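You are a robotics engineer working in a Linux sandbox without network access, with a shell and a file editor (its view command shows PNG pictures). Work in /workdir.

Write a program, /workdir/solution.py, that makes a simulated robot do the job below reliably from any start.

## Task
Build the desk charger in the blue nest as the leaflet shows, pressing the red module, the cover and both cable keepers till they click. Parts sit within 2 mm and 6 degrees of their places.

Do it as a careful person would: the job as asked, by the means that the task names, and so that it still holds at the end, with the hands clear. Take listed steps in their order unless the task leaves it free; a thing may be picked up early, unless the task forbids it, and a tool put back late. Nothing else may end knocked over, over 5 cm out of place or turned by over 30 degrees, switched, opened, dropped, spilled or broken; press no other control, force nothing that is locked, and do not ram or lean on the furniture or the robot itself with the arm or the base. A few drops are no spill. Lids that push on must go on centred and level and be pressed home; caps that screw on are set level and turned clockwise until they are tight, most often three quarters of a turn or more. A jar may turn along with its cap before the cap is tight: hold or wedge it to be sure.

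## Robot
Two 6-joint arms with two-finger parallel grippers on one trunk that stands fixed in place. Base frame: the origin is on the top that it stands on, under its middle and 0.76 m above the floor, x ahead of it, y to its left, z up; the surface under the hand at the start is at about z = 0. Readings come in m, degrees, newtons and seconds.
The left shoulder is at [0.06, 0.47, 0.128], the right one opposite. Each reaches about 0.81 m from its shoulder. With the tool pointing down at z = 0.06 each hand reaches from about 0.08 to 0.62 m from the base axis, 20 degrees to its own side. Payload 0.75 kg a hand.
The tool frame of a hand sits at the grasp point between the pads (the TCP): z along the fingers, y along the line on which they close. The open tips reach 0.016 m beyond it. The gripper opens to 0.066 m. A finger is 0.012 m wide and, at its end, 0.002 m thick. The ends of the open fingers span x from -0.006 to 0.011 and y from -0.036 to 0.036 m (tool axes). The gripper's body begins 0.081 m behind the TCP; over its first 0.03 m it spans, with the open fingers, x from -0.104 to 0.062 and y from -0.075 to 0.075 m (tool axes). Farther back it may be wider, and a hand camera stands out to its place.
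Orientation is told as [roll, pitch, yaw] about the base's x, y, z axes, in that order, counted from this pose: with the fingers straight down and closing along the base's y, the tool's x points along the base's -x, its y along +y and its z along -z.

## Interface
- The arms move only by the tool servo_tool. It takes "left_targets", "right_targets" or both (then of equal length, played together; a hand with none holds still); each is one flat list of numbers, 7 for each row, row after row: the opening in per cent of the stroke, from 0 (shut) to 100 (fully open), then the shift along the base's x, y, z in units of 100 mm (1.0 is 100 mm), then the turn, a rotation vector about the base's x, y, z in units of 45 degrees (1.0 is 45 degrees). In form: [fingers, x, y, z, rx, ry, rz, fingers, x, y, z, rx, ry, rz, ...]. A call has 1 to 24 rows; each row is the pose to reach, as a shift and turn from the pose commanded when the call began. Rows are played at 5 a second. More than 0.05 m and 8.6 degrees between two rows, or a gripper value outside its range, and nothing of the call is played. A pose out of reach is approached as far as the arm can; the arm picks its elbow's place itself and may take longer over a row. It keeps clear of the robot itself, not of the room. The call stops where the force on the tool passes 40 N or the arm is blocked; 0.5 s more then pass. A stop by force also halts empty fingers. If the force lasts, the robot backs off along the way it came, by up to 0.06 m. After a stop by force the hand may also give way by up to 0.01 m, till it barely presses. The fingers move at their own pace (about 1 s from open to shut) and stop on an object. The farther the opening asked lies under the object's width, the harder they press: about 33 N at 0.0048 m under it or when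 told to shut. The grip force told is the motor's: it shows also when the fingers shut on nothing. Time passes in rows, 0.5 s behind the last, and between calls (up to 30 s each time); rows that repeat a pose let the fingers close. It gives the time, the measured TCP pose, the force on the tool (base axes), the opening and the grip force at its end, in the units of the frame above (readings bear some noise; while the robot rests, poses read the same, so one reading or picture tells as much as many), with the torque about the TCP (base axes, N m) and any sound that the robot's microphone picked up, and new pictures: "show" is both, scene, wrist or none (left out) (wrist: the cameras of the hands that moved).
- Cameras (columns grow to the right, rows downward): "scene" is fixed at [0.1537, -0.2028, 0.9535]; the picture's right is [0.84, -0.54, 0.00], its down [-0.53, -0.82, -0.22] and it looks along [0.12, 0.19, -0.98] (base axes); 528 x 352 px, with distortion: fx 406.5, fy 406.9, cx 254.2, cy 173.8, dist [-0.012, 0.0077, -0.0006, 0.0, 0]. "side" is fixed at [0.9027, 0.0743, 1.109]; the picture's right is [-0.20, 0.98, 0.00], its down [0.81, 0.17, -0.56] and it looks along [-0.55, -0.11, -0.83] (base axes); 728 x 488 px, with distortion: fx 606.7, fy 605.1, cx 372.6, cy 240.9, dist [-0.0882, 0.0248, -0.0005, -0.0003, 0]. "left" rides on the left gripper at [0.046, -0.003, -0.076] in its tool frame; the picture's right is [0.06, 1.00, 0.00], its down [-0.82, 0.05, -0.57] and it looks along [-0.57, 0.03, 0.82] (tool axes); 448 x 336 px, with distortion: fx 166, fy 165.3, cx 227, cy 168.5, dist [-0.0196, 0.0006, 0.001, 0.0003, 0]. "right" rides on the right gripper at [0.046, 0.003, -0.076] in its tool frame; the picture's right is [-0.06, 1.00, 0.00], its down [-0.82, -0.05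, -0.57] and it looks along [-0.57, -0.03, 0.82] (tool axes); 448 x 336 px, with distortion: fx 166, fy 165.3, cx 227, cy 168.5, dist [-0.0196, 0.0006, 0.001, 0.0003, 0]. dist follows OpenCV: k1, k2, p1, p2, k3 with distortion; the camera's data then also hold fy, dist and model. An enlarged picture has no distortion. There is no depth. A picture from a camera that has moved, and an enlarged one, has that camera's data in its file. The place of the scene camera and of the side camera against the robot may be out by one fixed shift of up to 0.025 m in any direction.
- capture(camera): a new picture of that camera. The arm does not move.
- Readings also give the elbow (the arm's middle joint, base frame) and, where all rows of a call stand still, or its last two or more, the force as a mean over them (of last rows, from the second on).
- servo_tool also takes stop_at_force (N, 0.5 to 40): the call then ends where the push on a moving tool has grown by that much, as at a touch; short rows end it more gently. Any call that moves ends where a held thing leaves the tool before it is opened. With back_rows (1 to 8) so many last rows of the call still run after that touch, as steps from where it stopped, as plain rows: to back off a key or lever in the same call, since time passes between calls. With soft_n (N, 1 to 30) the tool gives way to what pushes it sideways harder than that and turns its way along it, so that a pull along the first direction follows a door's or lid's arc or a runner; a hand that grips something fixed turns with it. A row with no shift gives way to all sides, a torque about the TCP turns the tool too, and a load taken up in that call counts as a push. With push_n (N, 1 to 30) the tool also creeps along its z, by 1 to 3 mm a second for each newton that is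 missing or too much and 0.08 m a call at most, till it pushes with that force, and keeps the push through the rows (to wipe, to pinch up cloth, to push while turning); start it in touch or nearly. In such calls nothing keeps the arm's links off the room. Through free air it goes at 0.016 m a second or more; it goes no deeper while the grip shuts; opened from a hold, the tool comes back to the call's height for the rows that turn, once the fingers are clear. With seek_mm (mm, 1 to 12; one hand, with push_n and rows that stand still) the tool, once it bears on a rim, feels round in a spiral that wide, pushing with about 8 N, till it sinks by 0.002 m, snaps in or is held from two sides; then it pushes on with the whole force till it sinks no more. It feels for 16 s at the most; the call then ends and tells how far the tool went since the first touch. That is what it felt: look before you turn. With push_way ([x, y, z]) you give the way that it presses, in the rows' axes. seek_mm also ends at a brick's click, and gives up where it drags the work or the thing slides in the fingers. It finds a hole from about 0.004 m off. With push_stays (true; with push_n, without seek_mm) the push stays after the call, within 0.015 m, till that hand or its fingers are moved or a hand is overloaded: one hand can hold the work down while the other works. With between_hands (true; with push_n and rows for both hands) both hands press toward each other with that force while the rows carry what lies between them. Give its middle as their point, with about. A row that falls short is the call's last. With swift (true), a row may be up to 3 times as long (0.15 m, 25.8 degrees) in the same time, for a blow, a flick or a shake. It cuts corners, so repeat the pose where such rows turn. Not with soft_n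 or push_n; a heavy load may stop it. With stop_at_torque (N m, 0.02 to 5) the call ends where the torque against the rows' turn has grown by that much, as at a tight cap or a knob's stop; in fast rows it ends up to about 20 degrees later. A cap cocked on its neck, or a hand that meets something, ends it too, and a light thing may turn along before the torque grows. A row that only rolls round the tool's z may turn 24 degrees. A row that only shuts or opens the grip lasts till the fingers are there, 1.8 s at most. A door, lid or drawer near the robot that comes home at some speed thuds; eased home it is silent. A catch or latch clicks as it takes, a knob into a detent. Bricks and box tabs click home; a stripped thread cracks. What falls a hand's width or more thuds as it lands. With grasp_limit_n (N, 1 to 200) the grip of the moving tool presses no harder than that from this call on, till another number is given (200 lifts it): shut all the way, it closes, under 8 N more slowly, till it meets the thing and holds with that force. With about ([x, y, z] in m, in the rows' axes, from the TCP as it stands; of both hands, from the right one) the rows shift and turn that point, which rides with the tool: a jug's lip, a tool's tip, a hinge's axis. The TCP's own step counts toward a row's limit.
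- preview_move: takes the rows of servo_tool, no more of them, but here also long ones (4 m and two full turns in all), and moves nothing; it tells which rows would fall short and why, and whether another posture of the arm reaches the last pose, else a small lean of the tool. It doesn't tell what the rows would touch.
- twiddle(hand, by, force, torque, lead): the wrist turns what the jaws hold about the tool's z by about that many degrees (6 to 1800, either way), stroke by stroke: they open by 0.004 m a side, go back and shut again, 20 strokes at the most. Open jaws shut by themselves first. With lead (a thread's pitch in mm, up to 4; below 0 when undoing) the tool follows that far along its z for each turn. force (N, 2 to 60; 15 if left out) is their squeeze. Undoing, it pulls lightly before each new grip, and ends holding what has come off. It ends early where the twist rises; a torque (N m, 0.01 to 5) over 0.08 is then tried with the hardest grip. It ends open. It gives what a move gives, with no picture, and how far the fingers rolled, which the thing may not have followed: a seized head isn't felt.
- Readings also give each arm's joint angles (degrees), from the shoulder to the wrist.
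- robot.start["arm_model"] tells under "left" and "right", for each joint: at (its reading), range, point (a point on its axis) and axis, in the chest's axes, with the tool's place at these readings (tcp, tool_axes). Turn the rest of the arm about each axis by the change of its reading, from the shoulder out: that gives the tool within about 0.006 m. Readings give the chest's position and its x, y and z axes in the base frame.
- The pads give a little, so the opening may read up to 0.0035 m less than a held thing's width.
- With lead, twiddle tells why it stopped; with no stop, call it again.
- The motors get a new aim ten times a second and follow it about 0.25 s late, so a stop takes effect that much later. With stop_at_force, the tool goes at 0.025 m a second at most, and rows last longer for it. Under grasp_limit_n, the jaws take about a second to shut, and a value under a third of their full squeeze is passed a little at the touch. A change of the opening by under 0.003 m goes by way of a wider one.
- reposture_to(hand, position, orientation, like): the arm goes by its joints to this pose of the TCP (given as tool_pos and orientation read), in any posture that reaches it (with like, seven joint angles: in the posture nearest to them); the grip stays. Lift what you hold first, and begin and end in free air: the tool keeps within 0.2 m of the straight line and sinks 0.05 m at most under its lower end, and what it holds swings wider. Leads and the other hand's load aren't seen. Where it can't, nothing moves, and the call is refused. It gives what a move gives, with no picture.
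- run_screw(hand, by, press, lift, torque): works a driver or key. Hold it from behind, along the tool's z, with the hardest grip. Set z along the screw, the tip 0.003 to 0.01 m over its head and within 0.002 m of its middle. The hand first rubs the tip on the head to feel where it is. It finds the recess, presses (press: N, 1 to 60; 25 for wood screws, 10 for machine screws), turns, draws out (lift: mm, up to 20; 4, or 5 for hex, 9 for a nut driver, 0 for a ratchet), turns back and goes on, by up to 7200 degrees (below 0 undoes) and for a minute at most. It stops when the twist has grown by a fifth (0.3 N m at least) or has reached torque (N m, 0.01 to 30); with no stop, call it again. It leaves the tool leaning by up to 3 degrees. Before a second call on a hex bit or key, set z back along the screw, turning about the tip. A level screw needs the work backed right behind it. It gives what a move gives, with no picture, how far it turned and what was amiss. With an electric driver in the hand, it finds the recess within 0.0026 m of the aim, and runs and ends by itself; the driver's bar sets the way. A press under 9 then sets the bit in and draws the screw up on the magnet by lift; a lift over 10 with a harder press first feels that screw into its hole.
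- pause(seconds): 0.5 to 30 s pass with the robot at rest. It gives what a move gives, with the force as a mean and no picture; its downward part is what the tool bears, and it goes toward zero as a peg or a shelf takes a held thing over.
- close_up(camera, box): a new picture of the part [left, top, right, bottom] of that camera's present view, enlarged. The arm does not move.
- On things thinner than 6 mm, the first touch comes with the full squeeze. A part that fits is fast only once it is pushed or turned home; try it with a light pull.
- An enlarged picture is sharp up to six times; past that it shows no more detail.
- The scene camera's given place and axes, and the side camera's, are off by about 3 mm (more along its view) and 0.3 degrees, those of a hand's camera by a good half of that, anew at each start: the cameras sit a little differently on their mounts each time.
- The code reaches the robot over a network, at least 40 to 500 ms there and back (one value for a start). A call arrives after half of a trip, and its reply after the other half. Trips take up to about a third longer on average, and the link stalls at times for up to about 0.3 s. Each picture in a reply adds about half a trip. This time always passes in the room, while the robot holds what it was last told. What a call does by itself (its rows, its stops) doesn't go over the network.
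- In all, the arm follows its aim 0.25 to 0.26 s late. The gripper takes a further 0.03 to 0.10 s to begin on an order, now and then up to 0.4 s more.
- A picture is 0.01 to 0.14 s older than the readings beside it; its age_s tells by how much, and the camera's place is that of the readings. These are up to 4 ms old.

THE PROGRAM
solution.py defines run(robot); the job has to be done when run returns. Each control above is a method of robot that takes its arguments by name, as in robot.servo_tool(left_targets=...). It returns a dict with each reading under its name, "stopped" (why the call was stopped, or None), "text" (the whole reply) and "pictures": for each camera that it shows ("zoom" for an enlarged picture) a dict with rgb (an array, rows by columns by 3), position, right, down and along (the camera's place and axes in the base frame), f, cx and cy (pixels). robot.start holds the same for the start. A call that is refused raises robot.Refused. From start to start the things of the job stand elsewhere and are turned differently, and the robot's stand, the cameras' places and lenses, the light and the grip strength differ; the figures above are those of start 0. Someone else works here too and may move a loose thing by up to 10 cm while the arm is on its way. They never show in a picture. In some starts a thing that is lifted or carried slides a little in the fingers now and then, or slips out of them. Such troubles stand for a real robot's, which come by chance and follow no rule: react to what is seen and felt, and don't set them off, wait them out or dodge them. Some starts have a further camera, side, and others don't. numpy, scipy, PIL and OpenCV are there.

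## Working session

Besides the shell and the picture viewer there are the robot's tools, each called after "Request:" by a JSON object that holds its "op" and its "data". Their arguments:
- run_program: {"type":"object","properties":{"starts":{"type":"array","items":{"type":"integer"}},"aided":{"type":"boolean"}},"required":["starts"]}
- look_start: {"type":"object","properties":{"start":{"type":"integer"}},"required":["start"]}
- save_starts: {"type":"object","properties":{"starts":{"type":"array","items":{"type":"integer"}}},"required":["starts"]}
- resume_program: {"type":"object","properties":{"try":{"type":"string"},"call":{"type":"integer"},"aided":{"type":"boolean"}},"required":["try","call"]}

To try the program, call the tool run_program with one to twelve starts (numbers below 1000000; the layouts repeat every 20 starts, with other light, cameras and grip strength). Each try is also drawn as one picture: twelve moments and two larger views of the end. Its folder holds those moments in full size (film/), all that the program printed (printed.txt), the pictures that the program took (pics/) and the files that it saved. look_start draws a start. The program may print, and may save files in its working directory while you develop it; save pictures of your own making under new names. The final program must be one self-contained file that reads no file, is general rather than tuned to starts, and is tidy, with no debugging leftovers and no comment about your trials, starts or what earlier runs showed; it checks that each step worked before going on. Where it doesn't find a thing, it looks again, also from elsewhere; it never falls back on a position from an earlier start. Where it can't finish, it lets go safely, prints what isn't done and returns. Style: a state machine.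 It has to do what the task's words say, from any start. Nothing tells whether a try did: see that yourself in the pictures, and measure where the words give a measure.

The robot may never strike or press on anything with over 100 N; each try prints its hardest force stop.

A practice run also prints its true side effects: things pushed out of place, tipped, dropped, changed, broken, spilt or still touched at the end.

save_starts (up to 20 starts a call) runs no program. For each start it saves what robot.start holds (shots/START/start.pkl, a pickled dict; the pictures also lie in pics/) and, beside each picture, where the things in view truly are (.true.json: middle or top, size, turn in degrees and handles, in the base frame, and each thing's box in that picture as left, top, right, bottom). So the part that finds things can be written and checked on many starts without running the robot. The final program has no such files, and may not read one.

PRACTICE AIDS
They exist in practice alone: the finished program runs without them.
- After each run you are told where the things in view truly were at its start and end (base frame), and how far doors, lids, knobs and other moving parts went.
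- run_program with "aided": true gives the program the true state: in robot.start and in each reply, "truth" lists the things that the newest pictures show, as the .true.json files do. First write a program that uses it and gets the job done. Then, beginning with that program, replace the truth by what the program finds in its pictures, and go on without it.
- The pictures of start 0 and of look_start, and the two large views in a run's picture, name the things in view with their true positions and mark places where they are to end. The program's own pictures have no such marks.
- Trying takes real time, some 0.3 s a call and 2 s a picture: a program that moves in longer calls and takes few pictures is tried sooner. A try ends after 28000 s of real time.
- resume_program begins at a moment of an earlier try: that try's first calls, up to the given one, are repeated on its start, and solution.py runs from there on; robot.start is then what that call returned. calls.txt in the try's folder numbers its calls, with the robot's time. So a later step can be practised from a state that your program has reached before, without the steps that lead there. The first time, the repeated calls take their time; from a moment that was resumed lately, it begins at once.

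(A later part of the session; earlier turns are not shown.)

```bash
cd /workdir; cat src/h_plan.py src/j_bench.py
```

```text
# ---------------------------------------------------------------- room to move

TIP = np.array([2.9, 0.0, 16.0])


def rim(x, y, z, spacing):
    """Points round a level rectangle."""
    xs, ys = (np.linspace(a, b, int(abs(b - a) / spacing) + 2) for a, b in (x, y))
    return [(u, v, z) for u in xs for v in ys if u in x or v in y]


@functools.lru_cache(maxsize=None)
def finger_points(opening):
    """Points on both fingers' ends, in the tool frame."""
    points = []
    for back in (0, 2.5, 5, 8, 12, 17, 23, 30):
        x, y = (-2.2 - 0.367 * back, 7.9 + 0.192 * back), (0.1 * back, 1.7 + 0.442 * back)
        points += rim(x, y, 16 - back, 4 + 0.25 * back)
    points = np.array(points) + (0, opening / 2, 0)
    return np.vstack([points, points * (1, -1, 1)]).astype(np.float32)


@functools.lru_cache(maxsize=None)
def body_points(opening):
    """Points on the fingers' roots, the gripper, its camera and the wrist."""
    half = opening / 2
    points = rim((-18, 16), (-half - 20, half + 20), -24, 14) + rim((-26, 22), (-half - 26, half + 26), -42, 14)
    points += rim((-34, 33), (-half - 28, half + 28), -62, 16) + rim((-22, 27), (-75, 75), -76, 16)
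    points += rim((32, 62), (-24, 24), -68, 14) + rim((32, 64), (-24, 24), -92, 14)
    points += rim((-104, -30), (-25, 25), -91, 16) + rim((-116, 40), (-25, 25), -112, 24) + rim((-116, 40), (-35, 35), -148, 24)
    return np.array(points + rim((-40, 40), (-40, 40), -220, 40), np.float32)


class Room:
    """How high things stand over each square millimetre of the table."""

    CORNER, SHAPE = np.array([-150, -600]), (850, 1200)
    CLUTTER = 45.0

    def __init__(self, tray, things, clutter):
        self.heights = np.zeros(self.SHAPE, np.float32)
        self.fill(apply(tray.pose, tray.kind.model.hull), TRAY_TOP)
        for thing in things:
            self.draw(thing)
        self.clutter = clutter
        self.far, self.side = apply(tray.pose, tray.kind.model.hull)[:, 0].max(), tray.middle[1]
        self.grown = {}

    @classmethod
    def cells(cls, points):
        return np.clip((points[..., :2] - cls.CORNER).astype(np.int32), 0, np.array(cls.SHAPE, np.int32) - 1)

    def fill(self, points, height):
        cv2.fillConvexPoly(self.heights, cv2.convexHull(self.cells(points)[:, ::-1].copy()), height)

    def draw(self, thing):
        points = apply(thing.pose, np.vstack([thing.kind.model.skin, thing.kind.model.point]))
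        cells = self.cells(points)
        low, high = cells.min(0), cells.max(0) + 1
        patch = np.zeros(high - low + 8, np.float32)
        np.maximum.at(patch, tuple((cells - low + 4).T), points[:, 2].astype(np.float32))
        gaps = np.ones((1 + 2 * round(thing.kind.spacing * 1.4),) * 2)
        area = self.heights[low[0]:high[0], low[1]:high[1]]
        np.maximum(area, cv2.morphologyEx(patch, cv2.MORPH_CLOSE, gaps)[4:-4, 4:-4], out=area)

    def height(self, points, margin=0):
        """The greatest height within the margin of each point."""
        if margin not in self.grown:
            self.grown[margin] = cv2.dilate(self.heights, cv2.getStructuringElement(cv2.MORPH_ELLIPSE, (2 * margin + 1,) * 2))
        cells = self.cells(points)
        return self.grown[margin][cells[..., 0], cells[..., 1]]

    def fence(self, points):
        """How far points are from the pole, from the leaflet behind the tray and from the feeder to its right."""
        x, y, z = np.moveaxis(points, -1, 0)
        return np.minimum.reduce([np.hypot(x, y) - 58, self.far + 54 + 0.48 * z - x, np.maximum(y - self.side + 415, 340 - x)])

    def clearance(self, world, margin):
        """For each row of points, how far its lowest is over what stands there."""
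        return np.minimum(world[..., 2] - self.height(world, margin), self.fence(world) + 5).min(-1)

    def crowding(self, world):
        """For each row of points, how far they reach into the space that unknown things may take."""
        cells = self.cells(world)
        return (self.clutter[cells[..., 0], cells[..., 1]] * np.clip(1 - world[..., 2] / self.CLUTTER, 0, 1)).sum(-1)

    def cost(self, tools, openings):
        """The cost of having the gripper at each of these poses, with each of the openings in turn."""
        body = placed(tools, body_points(max(openings)))
        gap_to_body = self.clearance(body, 5)
        cost = np.where(gap_to_body > 4, np.clip(1 - gap_to_body / 15, 0, 1) + self.crowding(body), np.inf)
        for opening in openings:
            fit_so_far = np.flatnonzero(np.isfinite(cost))
            fingers = placed(tools[fit_so_far], finger_points(opening))
            tight, roomy = self.clearance(fingers, 1), self.clearance(fingers, 3)
            extra = 0.3 * np.clip(1 - tight / 3, 0, 1) + 0.4 * (roomy < 0) + 0.1 * self.crowding(fingers)
            cost[fit_so_far] += np.where(tight > 0.2, extra / len(openings), np.inf)
        return cost


def placed(poses, points):
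    """The points as they lie for each pose."""
    poses = poses.astype(np.float32)
    return points @ np.swapaxes(poses[:, :3, :3], 1, 2) + poses[:, None, :3, 3]


def route(arm, goal, room, load=()):
    """Joint readings that lead to the goal's, well over all that is in the way; load holds points on what is carried."""
    opening = round(max(arm.width, arm.opening))
    points = np.vstack([finger_points(opening)[::3], body_points(opening), np.reshape(load, (-1, 3))]).astype(np.float32)
    between = [arm.folded(70)] if (abs(arm.joints[0]) > 110) != (abs(goal[0]) > 110) else []
    options = []
    for rises in sorted(itertools.product((0, 2, 4, 7, 10, 14, 20), repeat=2), key=sum):
        first, last = (q - (0, rise, 0, 0, 0, 0) for q, rise in zip((arm.joints, goal), rises))
        corners = [first, *between, last]
        fine = np.vstack([np.linspace(a, b, int(np.abs(b - a).max() / 1.5) + 2) for a, b in zip(corners, corners[1:])])
        world = placed(arm.true_pose(fine), points)
        fence = room.fence(world).min(1)
        spare = min((world[..., 2] - room.height(world, 10)).min() - 16, fence.min() - min(fence[0] - 2, fence[-1] - 2, 10))
        options.append((spare, [first] * 3 * bool(rises[0]) + between + [last] * 3 * bool(rises[1]) + [goal]))
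        if spare >= 0:
            break
    return max(options, key=lambda option: option[0])[1]


# ---------------------------------------------------------------- choosing grasps

class Grasps:
    """The ways to hold one kind of thing: the tool's poses in its frame, the widths and the costs."""

    def __init__(self, kind):
        pad = np.array([(x, 0, z) for x in np.linspace(-1.7, 7.4, 10) for z in np.linspace(7.5, 15.5, 9)])
        at_tip = pad[:, 2] > 13
        poses, widths, areas, offsets = [], [], [], []
        for axis, (width, patches) in kind.faces.items():
            closing, others = np.eye(3)[axis], np.delete(np.arange(3), axis)
            for side, swing in itertools.product(SIDES, range(0, 360, 15)):
                approach = rot(closing * swing) @ np.eye(3)[others[1]]
                R = np.c_[np.cross(side * closing, approach), side * closing, approach]
                for anchor, along, across in itertools.product(kind.anchors, np.arange(-6, 6.1, 1.5), (-3, 0, 3)):
                    T = pose(R, anchor + R @ ((across, 0, along) - TIP))
                    u, v = apply(T, pad)[:, others].T
                    on = np.any([(u > u0) & (u < u1) & (v > v0) & (v < v1) for u0, u1, v0, v1 in patches], axis=0)
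                    if on[at_tip].sum() >= 5:
                        poses.append(T), widths.append(width), offsets.append(abs(across))
                        areas.append(on.sum() + on[at_tip].sum())
        area = np.array(areas) / max(areas)
        keep = area > 0.3
        self.poses, self.widths = np.array(poses)[keep], np.array(widths)[keep]
        self.costs = (2.5 * (1 - area) ** 2 + 0.05 * np.array(offsets))[keep]
        self.kind = kind

    def opening(self, width, spare):
        return round(min(width + spare, Arm.STROKE))

    def costs_at(self, arm, T, room, spare, lean_cost):
        """For each grasp, the cost of using it on the thing at T, and the tool's pose for that."""
        costs, tools = np.full(len(self.poses), np.inf), np.zeros_like(self.poses)
        for twin in self.kind.twins:
            options = T @ twin @ self.poses
            lean = np.degrees(np.arccos(np.clip(-options[:, 2, 2], -1, 1)))
            cost = np.where(lean < 62, lean_cost * (lean / 45) ** 2, np.inf)
            upright = np.flatnonzero(np.isfinite(cost))
            cost[upright] += np.maximum(arm.strain(options[upright]), arm.strain(shift(0, 0, 25) @ options[upright]))
            for width in np.unique(self.widths):
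                open_to = np.flatnonzero((cost < costs) & (self.widths == width))
                if len(open_to):
                    cost[open_to] += room.cost(options[open_to], (round(width), self.opening(width, spare)))
            better = cost < costs
            costs[better], tools[better] = cost[better], options[better]
        return costs, tools


@functools.lru_cache(maxsize=None)
def grasps_of(kind):
    return Grasps(kind)


PICK_SPARE, SEAT_SPARE = 9, 5
Plan = collections.namedtuple('Plan', 'cost arm grip width goal final')


def free_spots(room, kind, near):
    """Places on the bare table where a part may be put down on the way."""
    grid = np.stack(np.mgrid[150:330:10, -260:261:10], -1).reshape(-1, 2)
    taken = ((room.heights > 1) | (room.clutter > 0)).astype(np.uint8)
    cells = room.cells(grid)
    space = cv2.distanceTransform(1 - taken, cv2.DIST_L2, 5)[cells[:, 0], cells[:, 1]] - kind.model.size / 2
    spots = []
    for wish in near:
        merit = np.minimum(space, 55) - 0.15 * np.linalg.norm(grid - wish[:2], axis=1) - 200 * (space < 8)
        if all(np.linalg.norm(grid[merit.argmax()] - spot) > 40 for spot in spots):
            spots.append(grid[merit.argmax()])
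    return spots


def plan_transfer(arms, kind, start, seats, room, penalties):
    """The cheapest next move of a part towards one of its seats, or None.

    penalties(arm, tools) adds what earlier attempts have taught about taking it from the start.
    """
    grasps = grasps_of(kind)
    picks, onward = {}, {}
    for arm in arms:
        costs, tools = grasps.costs_at(arm, start, room, PICK_SPARE, 0.5)
        picks[arm] = costs + grasps.costs + penalties(arm, tools), tools
        onward[arm] = [(*grasps.costs_at(arm, seat, room, SEAT_SPARE, 3.5), True) for seat in seats]

    def cheapest():
        options = []
        for arm, (pick, tools) in picks.items():
            for costs, goals, final in onward[arm]:
                k = (pick + costs).argmin()
                options.append(Plan(pick[k] + costs[k], arm, inv(start) @ tools[k], grasps.widths[k],
                                    goals[k] @ inv(tools[k]) @ start, final))
        return min(options, key=lambda plan: plan.cost)

    if cheapest().cost > 2.5:
        wishes = [start[:3, 3], seats[0][:3, 3], np.array([240, 0])]
        stops = [kind.resting(R, spot, 0) for spot in free_spots(room, kind, wishes) for R in lying_ways(kind, 30, kind.stands)]
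        tables = {arm: [grasps.costs_at(arm, T, room, PICK_SPARE, 0.5) for T in stops] for arm in arms}
        handling = {arm: np.array([costs for costs, _ in tables[arm]]) for arm in arms}
        rest = {arm: np.min([costs for costs, _, _ in onward[arm]], axis=0) for arm in arms}
        for _ in range(3):
            from_stop = 1.5 + np.min([(handling[arm] + grasps.costs + rest[arm]).min(1) for arm in arms], axis=0)
            rest = {arm: np.minimum(rest[arm], (handling[arm] + from_stop[:, None]).min(0)) for arm in arms}
        for arm in arms:
            onward[arm] += [(costs + later, goals, False) for (costs, goals), later in zip(tables[arm], from_stop)]
    plan = cheapest()
    return plan if np.isfinite(plan.cost) else None


def vantage(arm, point, distance, room, earlier=(), opening=Arm.STROKE):
    """A tool pose whose camera sees the point from that far, if possible from another side than the earlier rays."""
    heading = np.degrees(np.arctan2(*(point - arm.shoulder)[1::-1]))
    R = np.array([rot(Z * heading) @ rot(Y * -lean) @ rot(Z * roll) @ rot(Y * tip) @ DOWN
                  for lean in (0, 12, 24, 36, 48) for roll in range(-160, 161, 20) for tip in (-12, 0, 12)])
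    sight = unit(np.array([-0.3, 0.0, 1.0]))
    tools = pose(R, point - R @ (arm.mount[:3, 3] + distance * sight))
    rays = R @ sight
    slant = np.degrees(np.arccos(-rays[:, 2]))
    cost = arm.strain(tools) + ((slant - (26 if distance < 200 else 10)) / 20) ** 2 + np.abs(arm.aim(tools) - arm.joints)[:, 3:].max(1) / 250
    for ray in earlier:
        cost += 3 * np.clip(1 - np.degrees(np.arccos(np.clip(rays @ ray, -1, 1))) / 42, 0, 1)
    lines = point - rays[:, None] * np.arange(22.0, 80, 4)[:, None]
    cost += 2 * (room.clearance(lines, 4) < 4)
    hand = placed(tools, np.vstack([finger_points(round(opening))[::3], body_points(round(opening))]))
    cost += np.where(room.clearance(hand, 8) > 12, room.crowding(hand), np.inf)
    return tools[cost.argmin()] if np.isfinite(cost.min()) else None


# ---------------------------------------------------------------- moving and looking

def spread(mm, degrees):
    return np.array([mm] * 3 + [degrees] * 3, float)


def sliding(mm, degrees):
    """The spread of a thing that stays on its level."""
    return np.array([mm, mm, 0.05 * mm, 0.05 * degrees, 0.05 * degrees, degrees])


def raised(T, height):
    return shift(0, 0, height) @ T


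ANY = 1e3


class Bench:
    """The robot, and the things on the table as far as they are known."""

    def __init__(self, robot):
        self.robot, self.belief = robot, Belief()
        self.arms = [Arm(robot, side) for side in ('left', 'right')]
        for arm in self.arms:
            self.belief.admit(arm, arm.SPREAD)
            self.belief.admit(arm.camera, spread(1.6, 0.2))
        self.tray, self.nest = Thing(TRAY, np.eye(4)), Thing(NEST, np.eye(4))
        self.parts, self.fitted = [], []
        self.clutter = np.zeros(Room.SHAPE, np.float32)

    def room(self, without=None):
        return Room(self.tray, [t for t in [self.nest] + self.parts if t is not without and not t.holder], self.clutter)

    def held(self):
        return next((t for t in self.parts if t.holder is self.arm), None)

    def go(self, goal):
        """Takes the working arm's tool to a pose in free air."""
        self.travel(self.arm, self.arm.aim(goal))

    def travel(self, arm, joints):
        load = [apply(t.local, t.kind.model.point[::7]) for t in self.parts if t.holder is arm]
        arm.follow(route(arm, joints, self.room(), *load))

    def park(self, arm):
        if abs(arm.joints[0]) < 140:
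            self.travel(arm, arm.folded(150))

    def use(self, arm):
        """Makes this the working arm; the other one gets out of the way."""
        for other in self.arms:
            if other is not arm:
                self.park(other)
        self.arm = arm
        if not arm.calibrated:
            self.calibrate()

    def nearest_arm(self, point):
        """The arm to look at a point with; the working one if it is near enough."""
        return min(self.arms, key=lambda arm: np.linalg.norm((point - arm.shoulder)[:2]) - 70 * (arm is self.arm))

    def picture(self, point, field):
        arm = self.arm
        picture = arm.camera.close_up(self.robot, point, field)
        arm.note(camera_pose(picture) @ inv(arm.mount))
        self.belief.age(arm)
        return View(picture, arm.camera.pose)

    def view_of(self, point, distance, field, earlier=()):
        """Goes where the hand's camera sees the point, from another side than in the earlier views, and looks."""
        rays = [unit(point - view.camera[:3, 3]) for view in earlier]
        room = self.room()
        for farther in (0, 30, 70):
            tool = vantage(self.arm, point, distance + farther, room, rays)
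            if tool is not None:
                self.arm.opening = Arm.STROKE
                self.go(tool)
                return self.picture(point, field)
        raise Trouble('there is no place to look from')

    def shade(self, view, thing):
        """Tells the view where its camera is, and what may stand before the thing."""
        view.camera = self.arm.camera.pose
        eye, middle = view.camera[:3, 3], thing.middle
        view.blockers = [] if thing.kind in FINGERS.values() else [(f.kind.model, f.pose) for f in self.arm.fingers()]
        for other in [self.tray, self.nest] + self.parts:
            share = np.clip((other.middle - eye) @ (middle - eye) / ((middle - eye) @ (middle - eye)), 0, 1)
            distance = np.linalg.norm(eye + share * (middle - eye) - other.middle)
            if other is not thing and distance < (other.kind.model.size + thing.kind.model.size) / 2:
                view.blockers.append((other.kind.model, other.pose))

    def carried_by(self, thing):
        """The thing and all that moves with it."""
        chain = [self.nest] + self.fitted
        return chain[chain.index(thing):] if thing in chain[:2] else [thing]

    def track(self, view, thing, slack=None, need=0.45):
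        """Corrects the belief by a view of a thing that may have moved by about the slack; tells if it was seen."""
        belief, camera = self.belief, self.arm.camera
        self.shade(view, thing)
        T, support, info = belief.sight(view, camera, thing)
        if slack is not None:
            wider = belief.sight(view, camera, thing, slack)
            if wider[1] > support + 0.08:
                T, support, info = wider
        if support < need:
            return False
        info = tempered(info, thing.kind.model, T, view.camera[:3, 3])
        if slack is not None and belief.surprise(thing, camera, T, info) > 4:
            belief.loosen(self.carried_by(thing), slack)
        belief.relate(thing, camera, T, info)
        return True

    def adopt(self, view, thing, T):
        """Starts the belief about a thing afresh from its pose in the latest view."""
        thing.local = T
        self.belief.admit(thing, spread(30, 10))
        self.shade(view, thing)
        T, _, info = fit(thing.kind.model, T, [view], (2.5, 1.6, 1.0), (T, np.diag(1 / spread(1, 2) ** 2)))
        info = tempered(info + np.diag(1 / spread(2, 3) ** 2), thing.kind.model, T, view.camera[:3, 3])
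        self.belief.relate(thing, self.arm.camera, T, info)

    def ground(self, thing, tolerance=(3.0, 9.0)):
        """Takes in that a thing lies flat on the table, if it seems to."""
        kind, T = thing.kind, thing.pose
        up = max((twin[:3, :3] @ axis for twin in kind.twins for axis in kind.rests), key=lambda axis: T[2, :3] @ axis)
        if kind is GUIDE and abs(up[2]) < 0.5:
            up = unit(T[2, :3] * (1, 1, 0))
        flat = kind.resting(aligning(T[:3, :3] @ up, Z) @ T[:3, :3], thing.middle, 0)
        miss = gap(flat, T)
        if abs(miss[2]) < tolerance[0] and np.linalg.norm(miss[3:]) < tolerance[1]:
            tilt = 0.03 if kind in (NEST, TRAY) else 2.0 if kind is GUIDE and up[2] > 0.5 else 0.7
            self.belief.assume(thing, WORLD, flat, (ANY, ANY, 0.15, tilt, tilt, ANY))

    def calibrate(self):
        """Learns the working arm's errors from views of the nest, the tray and its own fingers."""
        arm, views = self.arm, []
        self.find_nest()
        for finger in arm.fingers():
            views = views or [self.picture(apply(arm.pose, (0, 0, -4)), 76)]
            self.track(views[0], finger, need=0.35)
        for _ in range(3):
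            views.append(self.view_of(self.nest.middle, 175, 175, views[1:]))
            if not self.track(views[-1], self.nest):
                self.find_nest()
        self.track(self.view_of(self.tray.middle, 270, 400), self.tray, need=0.35)
        arm.calibrated = True

    def find_nest(self):
        """Finds the nest with the hand's camera, and with it what is fitted in it."""
        nest, belief, camera = self.nest, self.belief, self.arm.camera
        view = self.view_of(nest.middle, 250, 330)
        fingers = [(finger.kind.model, finger.pose) for finger in self.arm.fingers()]

        def judged(T):
            load = [(part.kind.model, T @ inv(nest.pose) @ part.pose) for part in self.fitted]
            view.blockers = fingers + load
            T, _, info = fit(NEST.model, T, [view], (4, 2.5, 1.6, 1.0))
            return Sighting(view, NEST.model, T), info

        view.blockers = fingers
        rivals = [judged(twin_near(NEST, s.T, nest.pose)) for s in recognise(view, NEST, nest.middle, [0], 125)[:3]]
        best, info = max(rivals, key=lambda rival: rival[0].score)
        if best.support < 0.45 or best.colour < 0.6:
            raise Trouble('the nest is not where it was')
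        info = tempered(info, NEST.model, best.T, view.camera[:3, 3])
        if belief.surprise(nest, camera, best.T, info) > 4:
            moved = best.T @ inv(nest.pose)
            for thing in self.carried_by(nest):
                thing.local = moved @ thing.local
            belief.loosen(self.carried_by(nest), spread(30, 10))
            if self.fitted:
                belief.loosen(self.fitted, sliding(1, 0.7))
        belief.relate(nest, camera, best.T, info)
        self.ground(nest, (40, 15))

    def floors(self, room, place, reach):
        """The levels on which a thing near the place may lie."""
        around = place[:2] + np.array([(0, 0), (1, 0), (0, 1), (-1, 0), (0, -1)]) * reach
        return sorted({min((0, TRAY_TOP, NEST_FLOOR + 7), key=lambda level: abs(level - h)) for h in room.height(around)})

    def locate(self, part, place, reach):
        """Looks at a place from two sides or more, and tells whether the part lies there."""
        kind, model = part.kind, part.kind.model
        room, views, rivals = self.room(without=part), [], []

        def verdict(T):
            T = fit(model, T, views, (6, 4, 2.5), (T, np.diag(1 / spread(4, 12) ** 2)), 300)[0]
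            hold = T, np.diag(1 / spread(0.5, 1.5) ** 2)
            seen = [Sighting(view, model, fit(model, T, [view], (2.5, 1.6, 1.0), hold, 300)[0]) for view in views]
            return np.mean([s.score for s in seen]), np.mean([s.support for s in seen]), np.mean([s.colour for s in seen]), T

        for count in range(1, 5):
            part.local = shift(*(place - part.middle)) @ part.local
            views.append(self.view_of(place, 125 + 0.45 * model.size, 1.1 * model.size + 2 * reach, views))
            self.shade(views[-1], part)
            fresh = [s.T for s in recognise(views[-1], kind, place, self.floors(room, place, reach), reach)]
            rivals = sorted(map(verdict, distinct(kind, [rival[3] for rival in rivals[:4]] + fresh, 8)), key=lambda r: -r[0])
            kept = distinct(kind, [rival[3] for rival in rivals], 4)
            rivals = [rival for rival in rivals if any(rival[3] is T for T in kept)]
            score, support, colour, T = rivals[0]
            if support < 0.45 or colour < 0.55:
                if count > 1:
                    return False
                continue
            place, reach = apply(T, model.middle), 7
            if count > 1 and (len(rivals) < 2 or score - rivals[1][0] > 0.09 - 0.02 * count):
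                break
        self.adopt(views[-1], part, T)
        self.belief.assume(part, WORLD, T, spread(0.8, 50 / model.size))
        self.ground(part)
        return True
```

```bash
cd /workdir; cat src/k_job.py dev/harness.py dev/mk.py dev/lg.sh dev/mont.py
```

```text
# ---------------------------------------------------------------- the job

class Job:
    """The state machine. Each state is a method that returns the next one."""

    def __init__(self, robot):
        self.bench = Bench(robot)
        self.done, self.troubles, self.spoilt = 0, 0, []
        self.part = self.plan = None
        self.state = self.survey

    def run(self):
        while self.state:
            try:
                self.state = self.state()
            except Trouble as trouble:
                print(f'{self.step.name}: {trouble}')
                self.state = self.recover

    @property
    def step(self):
        return STEPS[self.done]

    @property
    def base(self):
        names = [step.name for step in STEPS]
        return self.bench.fitted[names.index(self.step.base)] if self.step.base in names else self.bench.nest

    def seats(self):
        base = self.base
        return [base.pose @ twin @ self.step.seat for twin in (NEST.twins if base.kind is NEST else [np.eye(4)])]

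    def seat(self):
        """The part's seat, turned as near to the part as it may be."""
        T = self.part.pose
        if self.part.holder and self.plan.final:
            T = self.plan.goal
        return min((twin_near(self.step.kind, seat, T) for seat in self.seats()), key=lambda seat: angle(seat @ inv(T)))

    def tool_for(self, T):
        """The tool's pose that puts the held part at T."""
        return T @ inv(self.part.local)

    def misfit(self):
        """The step from the seat to the part, in the seat's axes."""
        seat = self.seat()
        middle = shift(*self.step.kind.model.middle)
        return both(seat).T @ gap(self.part.pose @ middle, seat @ middle)

    def survey(self):
        for arm in self.bench.arms:
            arm.anchor()
        raise NotImplementedError

    def find(self):
        bench = self.bench
        self.part = next(part for part in bench.parts if part.kind is self.step.kind and part not in bench.fitted)
        place = self.part.middle
        bench.use(bench.nearest_arm(place))
        if not bench.locate(self.part, place, 14):
            raise Trouble('not found')
        return self.choose

    def choose(self):
        bench, part = self.bench, self.part

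        def penalties(arm, tools):
            cost = np.full(len(tools), 0.0 if arm is bench.arm else 0.4)
            for tool in self.spoilt:
                cost += 1.5 * (np.linalg.norm(tools[:, :3, :3] - tool[:3, :3], axis=(1, 2)) < 0.5)
            return cost

        self.plan = plan_transfer(bench.arms, part.kind, part.pose, self.seats(), bench.room(without=part), penalties)
        if self.plan is None:
            raise Trouble('there is no way to take hold of it')
        if self.plan.arm is not bench.arm:
            bench.use(self.plan.arm)
        return self.pick

    def pick(self):
        bench, part, plan = self.bench, self.part, self.plan
        arm, size = bench.arm, part.kind.model.size

        def above(height):
            tool = part.pose @ plan.grip
            return shift(*unit(Z - tool[2, 1] * tool[:3, 1]) * height) @ tool

        arm.opening = min(plan.width + PICK_SPARE, Arm.STROKE)
        bench.go(above(32))
        if not bench.track(bench.picture(part.middle, 1.1 * size + 12), part, sliding(2, 3)):
            raise Trouble('it is no longer where it was seen')
        arm.glide(above(16), 5)
        arm.settle(above(16), (1.5, 1.5, 3), 2)
        arm.glide(above(0), 3)
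        arm.settle(above(0), (1.2, 1.2, 0.7), 3)
        arm.grip(0, grasp_limit_n=part.kind.squeeze)
        if not -4 < arm.width - plan.width < 2.5:
            self.spoilt.append(part.pose @ plan.grip)
            raise Trouble('the fingers did not close on it as planned')
        bench.belief.hand(part, arm)
        self.centre_in_pads((0.3, 2, 0.2, 4, 1, 4))
        arm.glide(raised(arm.pose, 12), 4, free=False)
        arm.glide(raised(arm.pose, 22))
        self.check_hold(bench.picture(part.middle, 1.1 * size + 10))
        return self.carry

    def centre_in_pads(self, slack):
        """Takes in that the pads have moved the part by about the slack, and hold it square between them."""
        part, belief = self.part, self.bench.belief
        belief.loosen([part], np.array(slack, float))
        closing = part.local[:3, :3] @ self.plan.grip[:3, 1]
        grip = self.plan.grip[:3, 3] + self.plan.grip[:3, :3] @ TIP
        R = aligning(closing, Y) @ part.local[:3, :3]
        belief.assume(part, Thing(None, np.eye(4), part.holder), part.holder.pose @ pose(R, apply(part.local, grip) * (1, 0, 1) - R @ grip),
                      (ANY, 0.25, ANY, 1.5, ANY, 1.0))

    def check_hold(self, view):
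        bench = self.bench
        if bench.arm.width < self.plan.width - 5:
            raise Trouble('it has slipped out of the fingers')
        if not bench.track(view, self.part, np.array([2, 0.2, 2, 2, 6, 1.5]), need=0.4):
            raise Trouble('it is not in the fingers as it should be')

    def carry(self):
        goal = self.seat() if self.plan.final else self.plan.goal
        self.bench.go(self.tool_for(raised(goal, 24 + self.step.sink * self.plan.final)))
        return self.align if self.plan.final else self.put_down

    def put_down(self):
        bench, part, goal = self.bench, self.part, self.plan.goal
        self.check_hold(bench.picture(part.middle, 1.1 * part.kind.model.size + 10))
        bench.arm.glide(self.tool_for(raised(goal, 4)), 5)
        bench.arm.glide(self.tool_for(raised(goal, -1)), 1.5, free=False)
        self.let_go(PICK_SPARE)
        return self.find

    def let_go(self, spare):
        bench, arm = self.bench, self.bench.arm
        bench.belief.hand(self.part, None)
        arm.grip(self.plan.width + spare)
        arm.glide(raised(arm.pose, 12), 3, free=False)
        arm.glide(raised(arm.pose, 16))

    def look_at_work(self, point, field):
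        """Looks at the nest and what is fitted in it."""
        bench = self.bench
        view = bench.picture(point, field)
        seen = [bench.track(view, thing, sliding(1, 1)) for thing in dict.fromkeys([self.base, *bench.fitted[:1], bench.nest])]
        return view, seen[0]

    def align(self):
        bench, step = self.bench, self.step
        for height, field in ((16, 70), (4, 40)):
            bench.arm.glide(self.tool_for(raised(self.seat(), step.sink + height)), 5)
            view, seen = self.look_at_work(self.seat()[:3, 3] + (0, 0, 0.5 * step.kind.model.high[2] + step.sink),
                                           max(0.9 * step.kind.model.size, 45) + field)
            if not seen:
                raise Trouble('its place is not where it was')
            self.check_hold(view)
        return self.insert

    def insert(self):
        bench, step, arm = self.bench, self.step, self.bench.arm
        for attempt in range(4):
            hover = self.tool_for(raised(self.seat(), step.sink + 2.5))
            arm.glide(hover, 2, free=attempt == 0)
            arm.settle(hover, (0.5, 0.5, 1.5), 3)
            arm.glide(self.tool_for(raised(self.seat(), step.sink - 4)), 1, free=False)
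            if self.misfit()[2] > step.sink - 1.2 and attempt > 1:
                arm.seek(-Z, 8, 3)
                print([l for l in arm.text.split('\n') if 'first touch' in l or 'sound' in l or 'heard' in l], arm.text[:200])
            if self.misfit()[2] < step.sink - 1.2:
                arm.glide(self.tool_for(raised(self.seat(), -2)), 1.5, free=False)
            view, seen = self.look_at_work(self.part.middle, max(0.9 * step.kind.model.size, 45) + 20)
            self.check_hold(view)
            if self.misfit()[2] < (step.sink - 1.2 if step.press else 1.0):
                self.let_go(SEAT_SPARE)
                return self.press if step.press else self.check
        raise Trouble('it does not go in')

    def press(self):
        bench, step, arm = self.bench, self.step, self.bench.arm
        bench.belief.loosen([self.part], spread(0.5, 1.5))
        bench.track(bench.picture(self.part.middle, 0.9 * step.kind.model.size + 25), self.part, spread(1, 3))
        arm.opening = 0
        for spot in step.press:
            point = apply(self.part.pose, spot)
            heading = np.degrees(np.arctan2(*(point - arm.shoulder)[1::-1]))
            leans = np.repeat((0, 8, 16, 24), 2)
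            R = np.array([rot(Z * heading) @ rot(Y * -lean) @ rot(Z * (yaw_of(self.part.pose) - heading + 90 + 180 * k)) @ DOWN
                          for k, lean in enumerate(leans)])
            tools = pose(R, point - R @ TIP)
            cost = arm.strain(tools) + (leans / 16) ** 2 + np.abs(arm.aim(tools) - arm.joints)[:, 5] / 400
            tool = tools[cost.argmin()]
            bench.go(raised(tool, 15))
            arm.glide(raised(tool, 3), 4)
            arm.settle(raised(tool, 3), (0.6, 0.6, 1.5), 3)
            for depth in (5, 10, 15, 20):
                stopped = arm.glide(raised(tool, -depth), 2, free=False)
                print('press', depth, gap(arm.pose, tool)[:3].round(1), arm.force, stopped, [l for l in arm.text.split('\n') if 'sound' in l or 'heard' in l or 'click' in l])
                if stopped or 'click' in arm.text:
                    break
            arm.glide(raised(tool, 8), 3, free=False)
            arm.opening = Arm.STROKE
            arm.glide(raised(tool, 30))
        return self.check

    def check(self):
        bench, part = self.bench, self.part
        bench.belief.loosen([part], spread(0.7, 1.5))
        if bench.fitted:
            bench.belief.loosen(bench.fitted + [part], sliding(0.4, 0.4))
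        views = []
        for _ in range(2):
            views.append(bench.view_of(part.middle, 125 + 0.4 * part.kind.model.size, max(part.kind.model.size, 50) + 25, views))
            seen = bench.track(views[-1], part, spread(1.5, 4))
            for thing in dict.fromkeys([self.base, *bench.fitted[:1], bench.nest]):
                bench.track(views[-1], thing, sliding(1, 1))
        misfit = self.misfit()
        print('CHECK', self.step.name, seen, misfit.round(2))
        if not seen or np.linalg.norm(misfit[:3]) > 2.5 or np.linalg.norm(misfit[3:5]) > 5:
            raise Trouble('it does not sit in its place')
        bench.fitted.append(part)
        self.done, self.troubles, self.spoilt = self.done + 1, 0, []
        return self.find if self.done < len(STEPS) else self.finish

    def recover(self):
        return None

    def finish(self):
        for arm in self.bench.arms:
            self.bench.park(arm)
        return None


def run(robot):
    Job(robot).run()


# ================= development harness (not part of the final program)
import pickle, os, sys, time, io, json, traceback
from PIL import Image
np.set_printoptions(precision=2, suppress=True, linewidth=200)

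LOGF = open('log.txt', 'w', buffering=1)
def log(*a): print(*a, file=LOGF)
_print = print
def print(*a, **k):
    _print(*a, **k)
    if 'file' not in k: _print('>>', *a, file=LOGF)
KINDS = {k: v for k, v in globals().items() if isinstance(v, Kind)}; KINDS.update(FP=FINGERS[1], FM=FINGERS[-1])
KNAME = {id(v): k for k, v in KINDS.items()}
def nm(t): return KNAME.get(id(t.kind), 'cam')
class Counted:
    def __init__(s, r): s.r, s.n, s.start, s.Refused, s.truth, s.pics, s.clock = r, 0, r.start, r.Refused, {}, 0, 0; s.see(r.start)
    def see(s, rep):
        s.clock = rep.get('clock', s.clock); s.last = rep
        names = {t['name'] for t in rep.get('truth', [])}
        for n in names: s.truth[n] = [t for t in rep['truth'] if t['name'] == n]
    def __getattr__(s, k):
        f = getattr(s.r, k)
        def g(**kw):
            rep = f(**kw); s.n += 1; s.see(rep)
            if rep.get('stopped'): log('   STOPPED', s.n, rep['stopped'])
            snd = {k: v for k, v in rep.items() if 'sound' in k or 'hear' in k}
            if snd: log('   SOUND', s.n, snd)
            return rep
        return g
class Pk(pickle.Pickler):
    def persistent_id(s, o):
        if isinstance(o, Counted): return 'robot'
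        if isinstance(o, Kind): return 'K' + KNAME[id(o)]
        if isinstance(o, type) and o.__name__ in globals() and globals()[o.__name__] is o: return 'C' + o.__name__
        if o is WORLD: return 'CWORLD'
class Up(pickle.Unpickler):
    def persistent_load(s, p): return ROBOT if p == 'robot' else KINDS[p[1:]] if p[0] == 'K' else globals()[p[1:]]
def flat(o):
    return o
def dump(job, name):
    import copyreg
    st = job.state; job.state = st.__name__
    cl = job.bench.clutter; job.bench.clutter = np.packbits(cl > 0)
    with open(name, 'wb') as f: Pk(f).dump((job, ROBOT.n))
    job.state = st; job.bench.clutter = cl
def load(name):
    job, n = Up(open(name, 'rb')).load(); ROBOT.n = n
    job.bench.clutter = np.unpackbits(job.bench.clutter).reshape(Room.SHAPE).astype(np.float32)
    job.state = getattr(job, CONFIG.get('state') or job.state)
    return job
def overlay(view, thing, T, ok):
    if not hasattr(view, 'im'): return
    c = Contour(view, thing.kind.model, T, 1500)
    if len(c.index) > 5:
        c.lay(T); c.search(4)
        for p, v in zip(c.pixels, c.support()):
            x, y = int(round(p[0])), int(round(p[1]))
            if 0 <= x < view.im.shape[1] and 0 <= y < view.im.shape[0]: view.im[y, x] = ((0, 255, 255) if v > 0.35 else (255, 0, 255)) if ok else (255, 0, 0)
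    Image.fromarray(view.im).save(view.name + 'o.png')
def wrap(cls, name):
    def deco(f):
        old = getattr(cls, name)
        def new(*a, **k): return f(old, *a, **k)
        new.__name__ = name
        setattr(cls, name, new)
    return deco
os.makedirs('v', exist_ok=True)
@wrap(Camera, 'close_up')
def _(old, cam, *a):
    p = old(cam, *a); ROBOT.pic = p; return p
@wrap(Bench, 'picture')
def _(old, b, point, field):
    v = old(b, point, field); v.name = 'v/%04d' % ROBOT.n; v.im = ROBOT.pic['rgb'].copy(); Image.fromarray(v.im).save(v.name + '.png')
    with open(v.name + '.pkl', 'wb') as f:
        pickle.dump(dict(f=v.f, centre=v.centre, camera=v.camera, tool=b.arm.pose, width=b.arm.width, side=b.arm.side, q=b.arm.joints,
                         things=[(nm(t), t.pose, bool(t.holder), t in b.fitted) for t in [b.tray, b.nest] + b.parts], truth=ROBOT.last.get('truth')), f)
    return v
SEEN = []
@wrap(Belief, 'sight')
def _(old, *a, **k):
    r = old(*a, **k); SEEN.append(r); return r
@wrap(Belief, 'surprise')
def _(old, *a):
    r = old(*a); Belief.last = r; return r
@wrap(Bench, 'track')
def _(old, b, view, thing, *a, **k):
    SEEN.clear(); Belief.last = -1
    before = thing.pose
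    ok = old(b, view, thing, *a, **k)
    T = max(SEEN, key=lambda r: r[1])[0]
    log('   track', view.name[2:], nm(thing), 'OK' if ok else 'NO', 'sup', np.array([r[1] for r in SEEN]), 'inn', gap(T, before), 'z %.1f' % Belief.last)
    overlay(view, thing, T, ok)
    return ok
@wrap(Bench, 'adopt')
def _(old, b, view, thing, T):
    old(b, view, thing, T); overlay(view, thing, T, True)
    log('   adopt', view.name[2:], nm(thing), thing.middle, 'yaw %.1f tilt %.1f' % (yaw_of(T), tilt_of(T)))
@wrap(Arm, 'follow')
def _(old, arm, way, free=True, **k):
    q0 = arm.joints; r = old(arm, way, free, **k)
    log('     mv', ROBOT.n, arm.side[0], 'free' if free else 'cont', 'to', arm.pose[:3, 3], 'miss', gap(arm.pose, arm.true_pose(np.array(way[-1])))[:3], 'F', arm.force, 'w %.1f' % arm.width)
    if free and not r: MOVES.write(json.dumps([arm.side, list(q0), list(way[-1]), list(arm.joints), list(arm.inverse(arm.command)), list(arm.friction), len(way)]) + '\n')
    return r
MOVES = open('moves.txt', 'w', buffering=1)
@wrap(Job, 'misfit')
def _(old, job):
    r = old(job); log('   misfit', r); return r
@wrap(Job, 'choose')
def _(old, job):
    r = old(job); p = job.plan
    log('   plan %.2f' % p.cost, p.arm.side, 'w', p.width, 'final' if p.final else 'stage', 'lean %.0f/%.0f' % (180 - tilt_of(job.part.pose @ p.grip), 180 - tilt_of(p.goal @ p.grip)), 'tip', apply(p.grip, TIP), 'goal', p.goal[:3, 3])
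    return r
TN = {'lower housing': HOUSING, 'main board': BOARD, 'light guide': GUIDE, 'cooling block': COOLER, 'control module': MODULE, 'mains inlet': INLET,
      'orange port block': ORANGE_PORT, 'blue port block': BLUE_PORT, 'top cover': COVER, 'cable keeper': KEEPER}
def aided_survey(job):
    b = job.bench
    for arm in b.arms: arm.anchor()
    for arm in b.arms:
        arm.follow([arm.joints + (0, -4, 0, 0, 0, 0), arm.folded(max(abs(arm.joints[0]), 50)), arm.folded(150)])
    ROBOT.capture(camera='scene')
    def T_of(t, kind):
        R = rot(Z * (t['yaw'] + 180 * (kind is INLET))) @ (rot(Y * 90) if t.get('tilt', 0) > 45 else np.eye(3))
        return pose(R, np.array(t['centre']) * 1000 - R @ kind.model.middle)
    b.tray.local = T_of(ROBOT.truth['kit tray'][0], TRAY); b.tray.local[2, 3] = 0; b.belief.admit(b.tray, sliding(3, 0.6))
    b.nest.local = T_of(ROBOT.truth['assembly nest'][0], NEST); b.belief.admit(b.nest, sliding(3, 1))
    for n, kind in TN.items():
        for t in ROBOT.truth.get(n, []):
            b.parts.append(Thing(kind, T_of(t, kind))); b.belief.admit(b.parts[-1], spread(5, 10))
    for n, h in (('closing jig', (45, 35)), ('torn foam tray', (60, 60))):
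        for t in ROBOT.truth.get(n, []):
            P = apply(pose(rot(Z * t['yaw']), np.array(t['centre']) * 1000), np.c_[outline(t['size'][0] * 500, t['size'][1] * 500), np.zeros(4)])
            cv2.fillConvexPoly(b.clutter, Room.cells(P)[:, ::-1].copy(), 1.0)
    return job.find
if CONFIG.get('aided'):
    aided_survey.__name__ = 'survey'; Job.survey = aided_survey
def run(robot):
    global ROBOT
    ROBOT = Counted(robot)
    job = load(CONFIG['resume']) if CONFIG.get('resume') else Job(ROBOT)
    os.makedirs('st', exist_ok=True)
    t0 = time.time()
    def spy(name):
        old = getattr(Job, name)
        def new(job):
            job.state = getattr(job, name)
            dump(job, 'st/%04d_%s.pkl' % (ROBOT.n, name))
            log('STATE', ROBOT.n, STEPS[min(job.done, 10)].name, name, 't=%.0f real=%.0f' % (ROBOT.clock, time.time() - t0))
            if job.done >= CONFIG.get('until', 99): return None
            return old(job)
        new.__name__ = name
        setattr(Job, name, new)
    for name in STATES: 
        if hasattr(Job, name): spy(name)
    job.state = getattr(job, job.state.__name__)
    try: job.run()
    except Exception: print(traceback.format_exc()[-1500:])
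    print('END done', job.done, 'calls', ROBOT.n, 't=%.0f real=%.0f cpu=%.0f' % (ROBOT.clock, time.time() - t0, time.process_time()))
STATES = 'survey find choose pick carry put_down align insert release press check recover finish give_up search inspect'.split()
# usage: mk.py [final] | key=value ...
import sys,glob,json
code=''.join(open(f).read() for f in sorted(glob.glob('/workdir/src/*.py')))
if sys.argv[1:]!=['final']:
    cfg={}
    for a in sys.argv[1:]:
        k,v=a.split('='); cfg[k]=int(v) if v.lstrip('-').isdigit() else v
    if 'resume' in cfg: cfg['resume']=glob.glob('/workdir/runs/'+cfg['resume'])[0]; print(cfg['resume'])
    code+='\nCONFIG = %r\n'%cfg+open('/workdir/dev/harness.py').read()
    if 'extra' in cfg: code+=open('/workdir/dev/'+cfg['extra']).read()
compile(code,'solution.py','exec'); open('/workdir/solution.py','w').write(code)
#!/bin/bash
# lg.sh run from_call lines
awk -v n=$2 '/^STATE/ && $2>=n {c=1} c' /workdir/runs/$1/log.txt | grep -v "^left\|^right\|^chest" | sed -E 's/ +/ /g; s/\[ /[/g; s/ \]/]/g' | cut -c1-${4:-130} | head -${3:-40}
#!/usr/bin/env python3
import sys
from PIL import Image, ImageDraw
# usage: mont.py out cols scale files...
out,cols,sc=sys.argv[1],int(sys.argv[2]),float(sys.argv[3]); fs=sys.argv[4:]
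ims=[Image.open(f).convert('RGB') for f in fs]
w=int(max(i.width for i in ims)*sc);h=int(max(i.height for i in ims)*sc)
W=Image.new('RGB',(w*cols,h*((len(ims)+cols-1)//cols)))
for k,i in enumerate(ims):
    i=i.resize((int(i.width*sc),int(i.height*sc)),Image.LANCZOS) if sc!=1 else i
    ImageDraw.Draw(i).text((2,2),fs[k].split('/')[-1][:-4],fill=(255,255,0))
    W.paste(i,((k%cols)*w,(k//cols)*h))
W.save(out)
```

View /workdir/start0/pics/000_side.png

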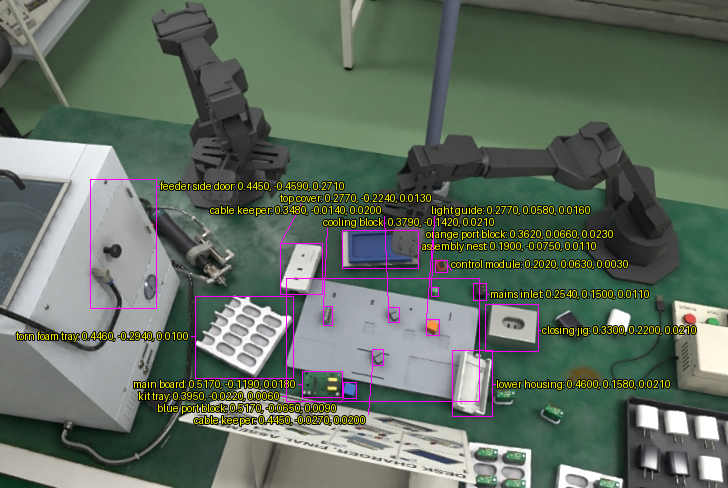

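```bash
cd /workdir; ls runs; ls runs/016_start9 runs/016_start9/st | head -80; ls runs/007_start0 runs/007_start3; tail -30 runs/016_start9/log.txt | cut -c1-200; tail -5 runs/016_start9/calls.txt
```

```text
003_start0
004_start1
005_start1
006_start1
007_start0
007_start14
007_start3
007_start8
008_start0
008_start3
009_start0
009_start7
010_start3
011_start0
011_start7
012_start3
012_start7
013_start7
014_start7
015_start2
015_start3
016_start2
016_start3
016_start7
016_start9
runs/016_start9:
calls.txt
film
film.png
log.txt
moves.txt
pics
printed.txt
solution.py
st
v

runs/016_start9/st:
0000_survey.pkl
0007_find.pkl
0023_choose.pkl
0023_pick.pkl
0034_carry.pkl
0035_align.pkl
0039_insert.pkl
0049_check.pkl
0053_find.pkl
0073_choose.pkl
0073_pick.pkl
0081_carry.pkl
0082_align.pkl
0086_insert.pkl
0096_check.pkl
0100_find.pkl
0106_choose.pkl
0106_pick.pkl
0114_carry.pkl
0115_align.pkl
0119_insert.pkl
0127_check.pkl
0131_find.pkl
0135_choose.pkl
0137_pick.pkl
0149_carry.pkl
0151_align.pkl
0155_insert.pkl
0175_check.pkl
0179_find.pkl
0186_choose.pkl
0186_pick.pkl
0195_carry.pkl
0198_put_down.pkl
0204_find.pkl
0210_choose.pkl
0210_pick.pkl
0221_carry.pkl
0223_align.pkl
0227_insert.pkl
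0237_press.pkl
0249_check.pkl
0253_find.pkl
0259_choose.pkl
0259_pick.pkl
0267_carry.pkl
0268_align.pkl
0272_insert.pkl
0286_check.pkl
0291_find.pkl
0298_choose.pkl
0298_pick.pkl
0307_carry.pkl
0308_align.pkl
0312_insert.pkl
0321_check.pkl
0325_find.pkl
0329_choose.pkl
0329_pick.pkl
0340_carry.pkl
0341_align.pkl
0345_insert.pkl
0355_check.pkl
0359_find.pkl
0363_choose.pkl
0363_pick.pkl
0376_carry.pkl
runs/007_start0:
assembly_nest0_0.png
assembly_nest0_1.png
assembly_nest0_2.png
assembly_nest0_3.png
assembly_nest0_4.png
assembly_nest0_5.png
assembly_nest12_0.png
assembly_nest12_1.png
assembly_nest12_2.png
assembly_nest12_3.png
assembly_nest12_4.png
assembly_nest12_5.png
blue_port_block4_1.png
cable_keeper10_0.png
cable_keeper10_1.png
cable_keeper10_2.png
cable_keeper11_0.png
cable_keeper11_1.png
cable_keeper11_2.png
calls.txt
control_module8_0.png
control_module8_1.png
control_module8_2.png
cooling_block6_0.png
cooling_block6_1.png
cooling_block6_2.png
film.png
fing_left_0.png
fing_left_100.png
fing_left_50.png
fing_right_0.png
fing_right_100.png
fing_right_50.png
light_guide7_0.png
light_guide7_1.png
light_guide7_2.png
log.pkl
lower_housing1_0.png
lower_housing1_1.png
lower_housing1_2.png
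main_board2_0.png
main_board2_1.png
main_board2_2.png
mains_inlet3_0.png
mains_inlet3_1.png
mains_inlet3_2.png
orange_port_block5_0.png
orange_port_block5_1.png
orange_port_block5_2.png
printed.txt
scene.png
solution.py
tile0.png
tile1.png
tile2.png
tile3.png
tile4.png
tile5.png
top_cover9_0.png
top_cover9_1.png
top_cover9_2.png

runs/007_start3:
assembly_nest0_0.png
assembly_nest0_1.png
assembly_nest0_2.png
assembly_nest0_3.png
assembly_nest0_4.png
assembly_nest0_5.png
assembly_nest12_0.png
assembly_nest12_1.png
assembly_nest12_2.png
assembly_nest12_3.png
assembly_nest12_4.png
assembly_nest12_5.png
blue_port_block4_0.png
blue_port_block4_1.png
blue_port_block4_2.png
cable_keeper10_1.png
cable_keeper10_2.png
cable_keeper11_0.png
cable_keeper11_1.png
cable_keeper11_2.png
calls.txt
control_module8_0.png
control_module8_1.png
control_module8_2.png
cooling_block6_1.png
film.png
fing_left_0.png
fing_left_100.png
fing_left_50.png
fing_right_0.png
fing_right_100.png
fing_right_50.png
light_guide7_0.png
light_guide7_1.png
light_guide7_2.png
log.pkl
lower_housing1_0.png
lower_housing1_1.png
lower_housing1_2.png
main_board2_0.png
main_board2_1.png
main_board2_2.png
mains_inlet3_0.png
mains_inlet3_1.png
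mains_inlet3_2.png
orange_port_block5_0.png
orange_port_block5_1.png
orange_port_block5_2.png
printed.txt
scene.png
solution.py
tile0.png
tile1.png
tile2.png
tile3.png
tile4.png
tile5.png
top_cover9_0.png
top_cover9_1.png
top_cover9_2.png
   track 0359 NEST OK sup [0.77 0.77] inn [-0.12 -0.25  0.29 -0.63  1.45  0.03] z 6.3
   misfit [ 0.64  0.21 -0.3   0.42  0.01  0.6 ]
>> CHECK blue port block True [ 0.64  0.21 -0.3   0.42  0.01  0.6 ]
STATE 359 top cover find t=710 real=814
     mv 360 l free to [434.8   53.81 113.16] miss [ 1.97  2.58 -0.43] F [-8.8 12.3 -3.7] w 65.7
     mv 362 l free to [427.59 115.16  91.19] miss [ 1.51  0.57 -2.08] F [ 0.3  0.7 -1.8] w 65.7
   adopt 0363 COVER [455.64  60.62  17.69] yaw -90.0 tilt 1.9
STATE 363 top cover choose t=717 real=819
   plan 0.25 left w 58 final lean 1/1 tip [-0.  -0.   9.5] goal [183.78  47.96  30.55]
STATE 363 top cover pick t=717 real=819
     mv 365 l free to [454.93  57.3   68.03] miss [-1.23 -0.42  2.17] F [-11.  10.  -3.] w 65.7
   track 0366 COVER OK sup [0.93 0.93] inn [ 1.84  0.28 -0.01  0.31  0.66  0.1 ] z 3.3
     mv 367 l free to [456.21  56.96  44.42] miss [-1.18 -0.62 -5.47] F [  9.9 -11.4  -1.1] w 65.7
     mv 368 l free to [456.22  57.15  49.14] miss [-1.17 -0.43 -0.75] F [ 5.1 -5.1 -0.3] w 65.7
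     mv 369 l free to [457.59  58.38  34.75] miss [-0.04  0.8   0.86] F [ 3.5 -3.3 -0.3] w 65.7
     mv 370 l free to [457.49  58.08  35.14] miss [-0.14  0.5   1.25] F [-2.1  3.4 -2.5] w 65.7
     mv 371 l free to [457.29  57.79  35.34] miss [-0.34  0.2   1.45] F [-9.   9.4 -3.6] w 65.7
     mv 372 l free to [458.38  57.18  33.72] miss [ 0.75 -0.4  -0.17] F [-9.9  8.5 -2.3] w 65.7
     mv 374 l cont to [458.57  55.07  45.15] miss [ 0.83 -0.84  0.21] F [ 1.8 -2.6 -1.5] w 57.7
     mv 375 l free to [459.43  54.62  64.55] miss [ 0.85 -0.46 -2.6 ] F [ 14.2 -14.7   1.2] w 57.7
   track 0376 COVER OK sup [0.91 0.91] inn [-0.38 -0.85  0.26 -0.03  0.93  0.15] z 2.5
STATE 376 top cover carry t=740 real=842
     mv 377 l free to [183.93  45.1   87.33] miss [-0.3   0.9   2.26] F [-1.6  4.5 -1.9] w 57.7
STATE 377 top cover align t=744 real=846
     mv 378 l free to [184.69  43.62  75.62] miss [ 0.46 -0.58 -1.45] F [ 0.9 -6.4 -2.1] w 57.7
   track 0379 HOUSING NO sup [0. 0.] inn [0. 0. 0. 0. 0. 0.] z -1.0
   track 0379 NEST OK sup [0.95 0.95] inn [-0.36 -0.4  -0.78  0.43  0.04  0.23] z 1.8
>> top cover: its place is not where it was
STATE 379 top cover recover t=746 real=850
>> END done 8 calls 379 t=746 real=850 cpu=48
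375 740.1 s servo_tool
376 740.4 s close_up
377 744.1 s servo_tool
378 745.9 s servo_tool
379 746.1 s close_up
```

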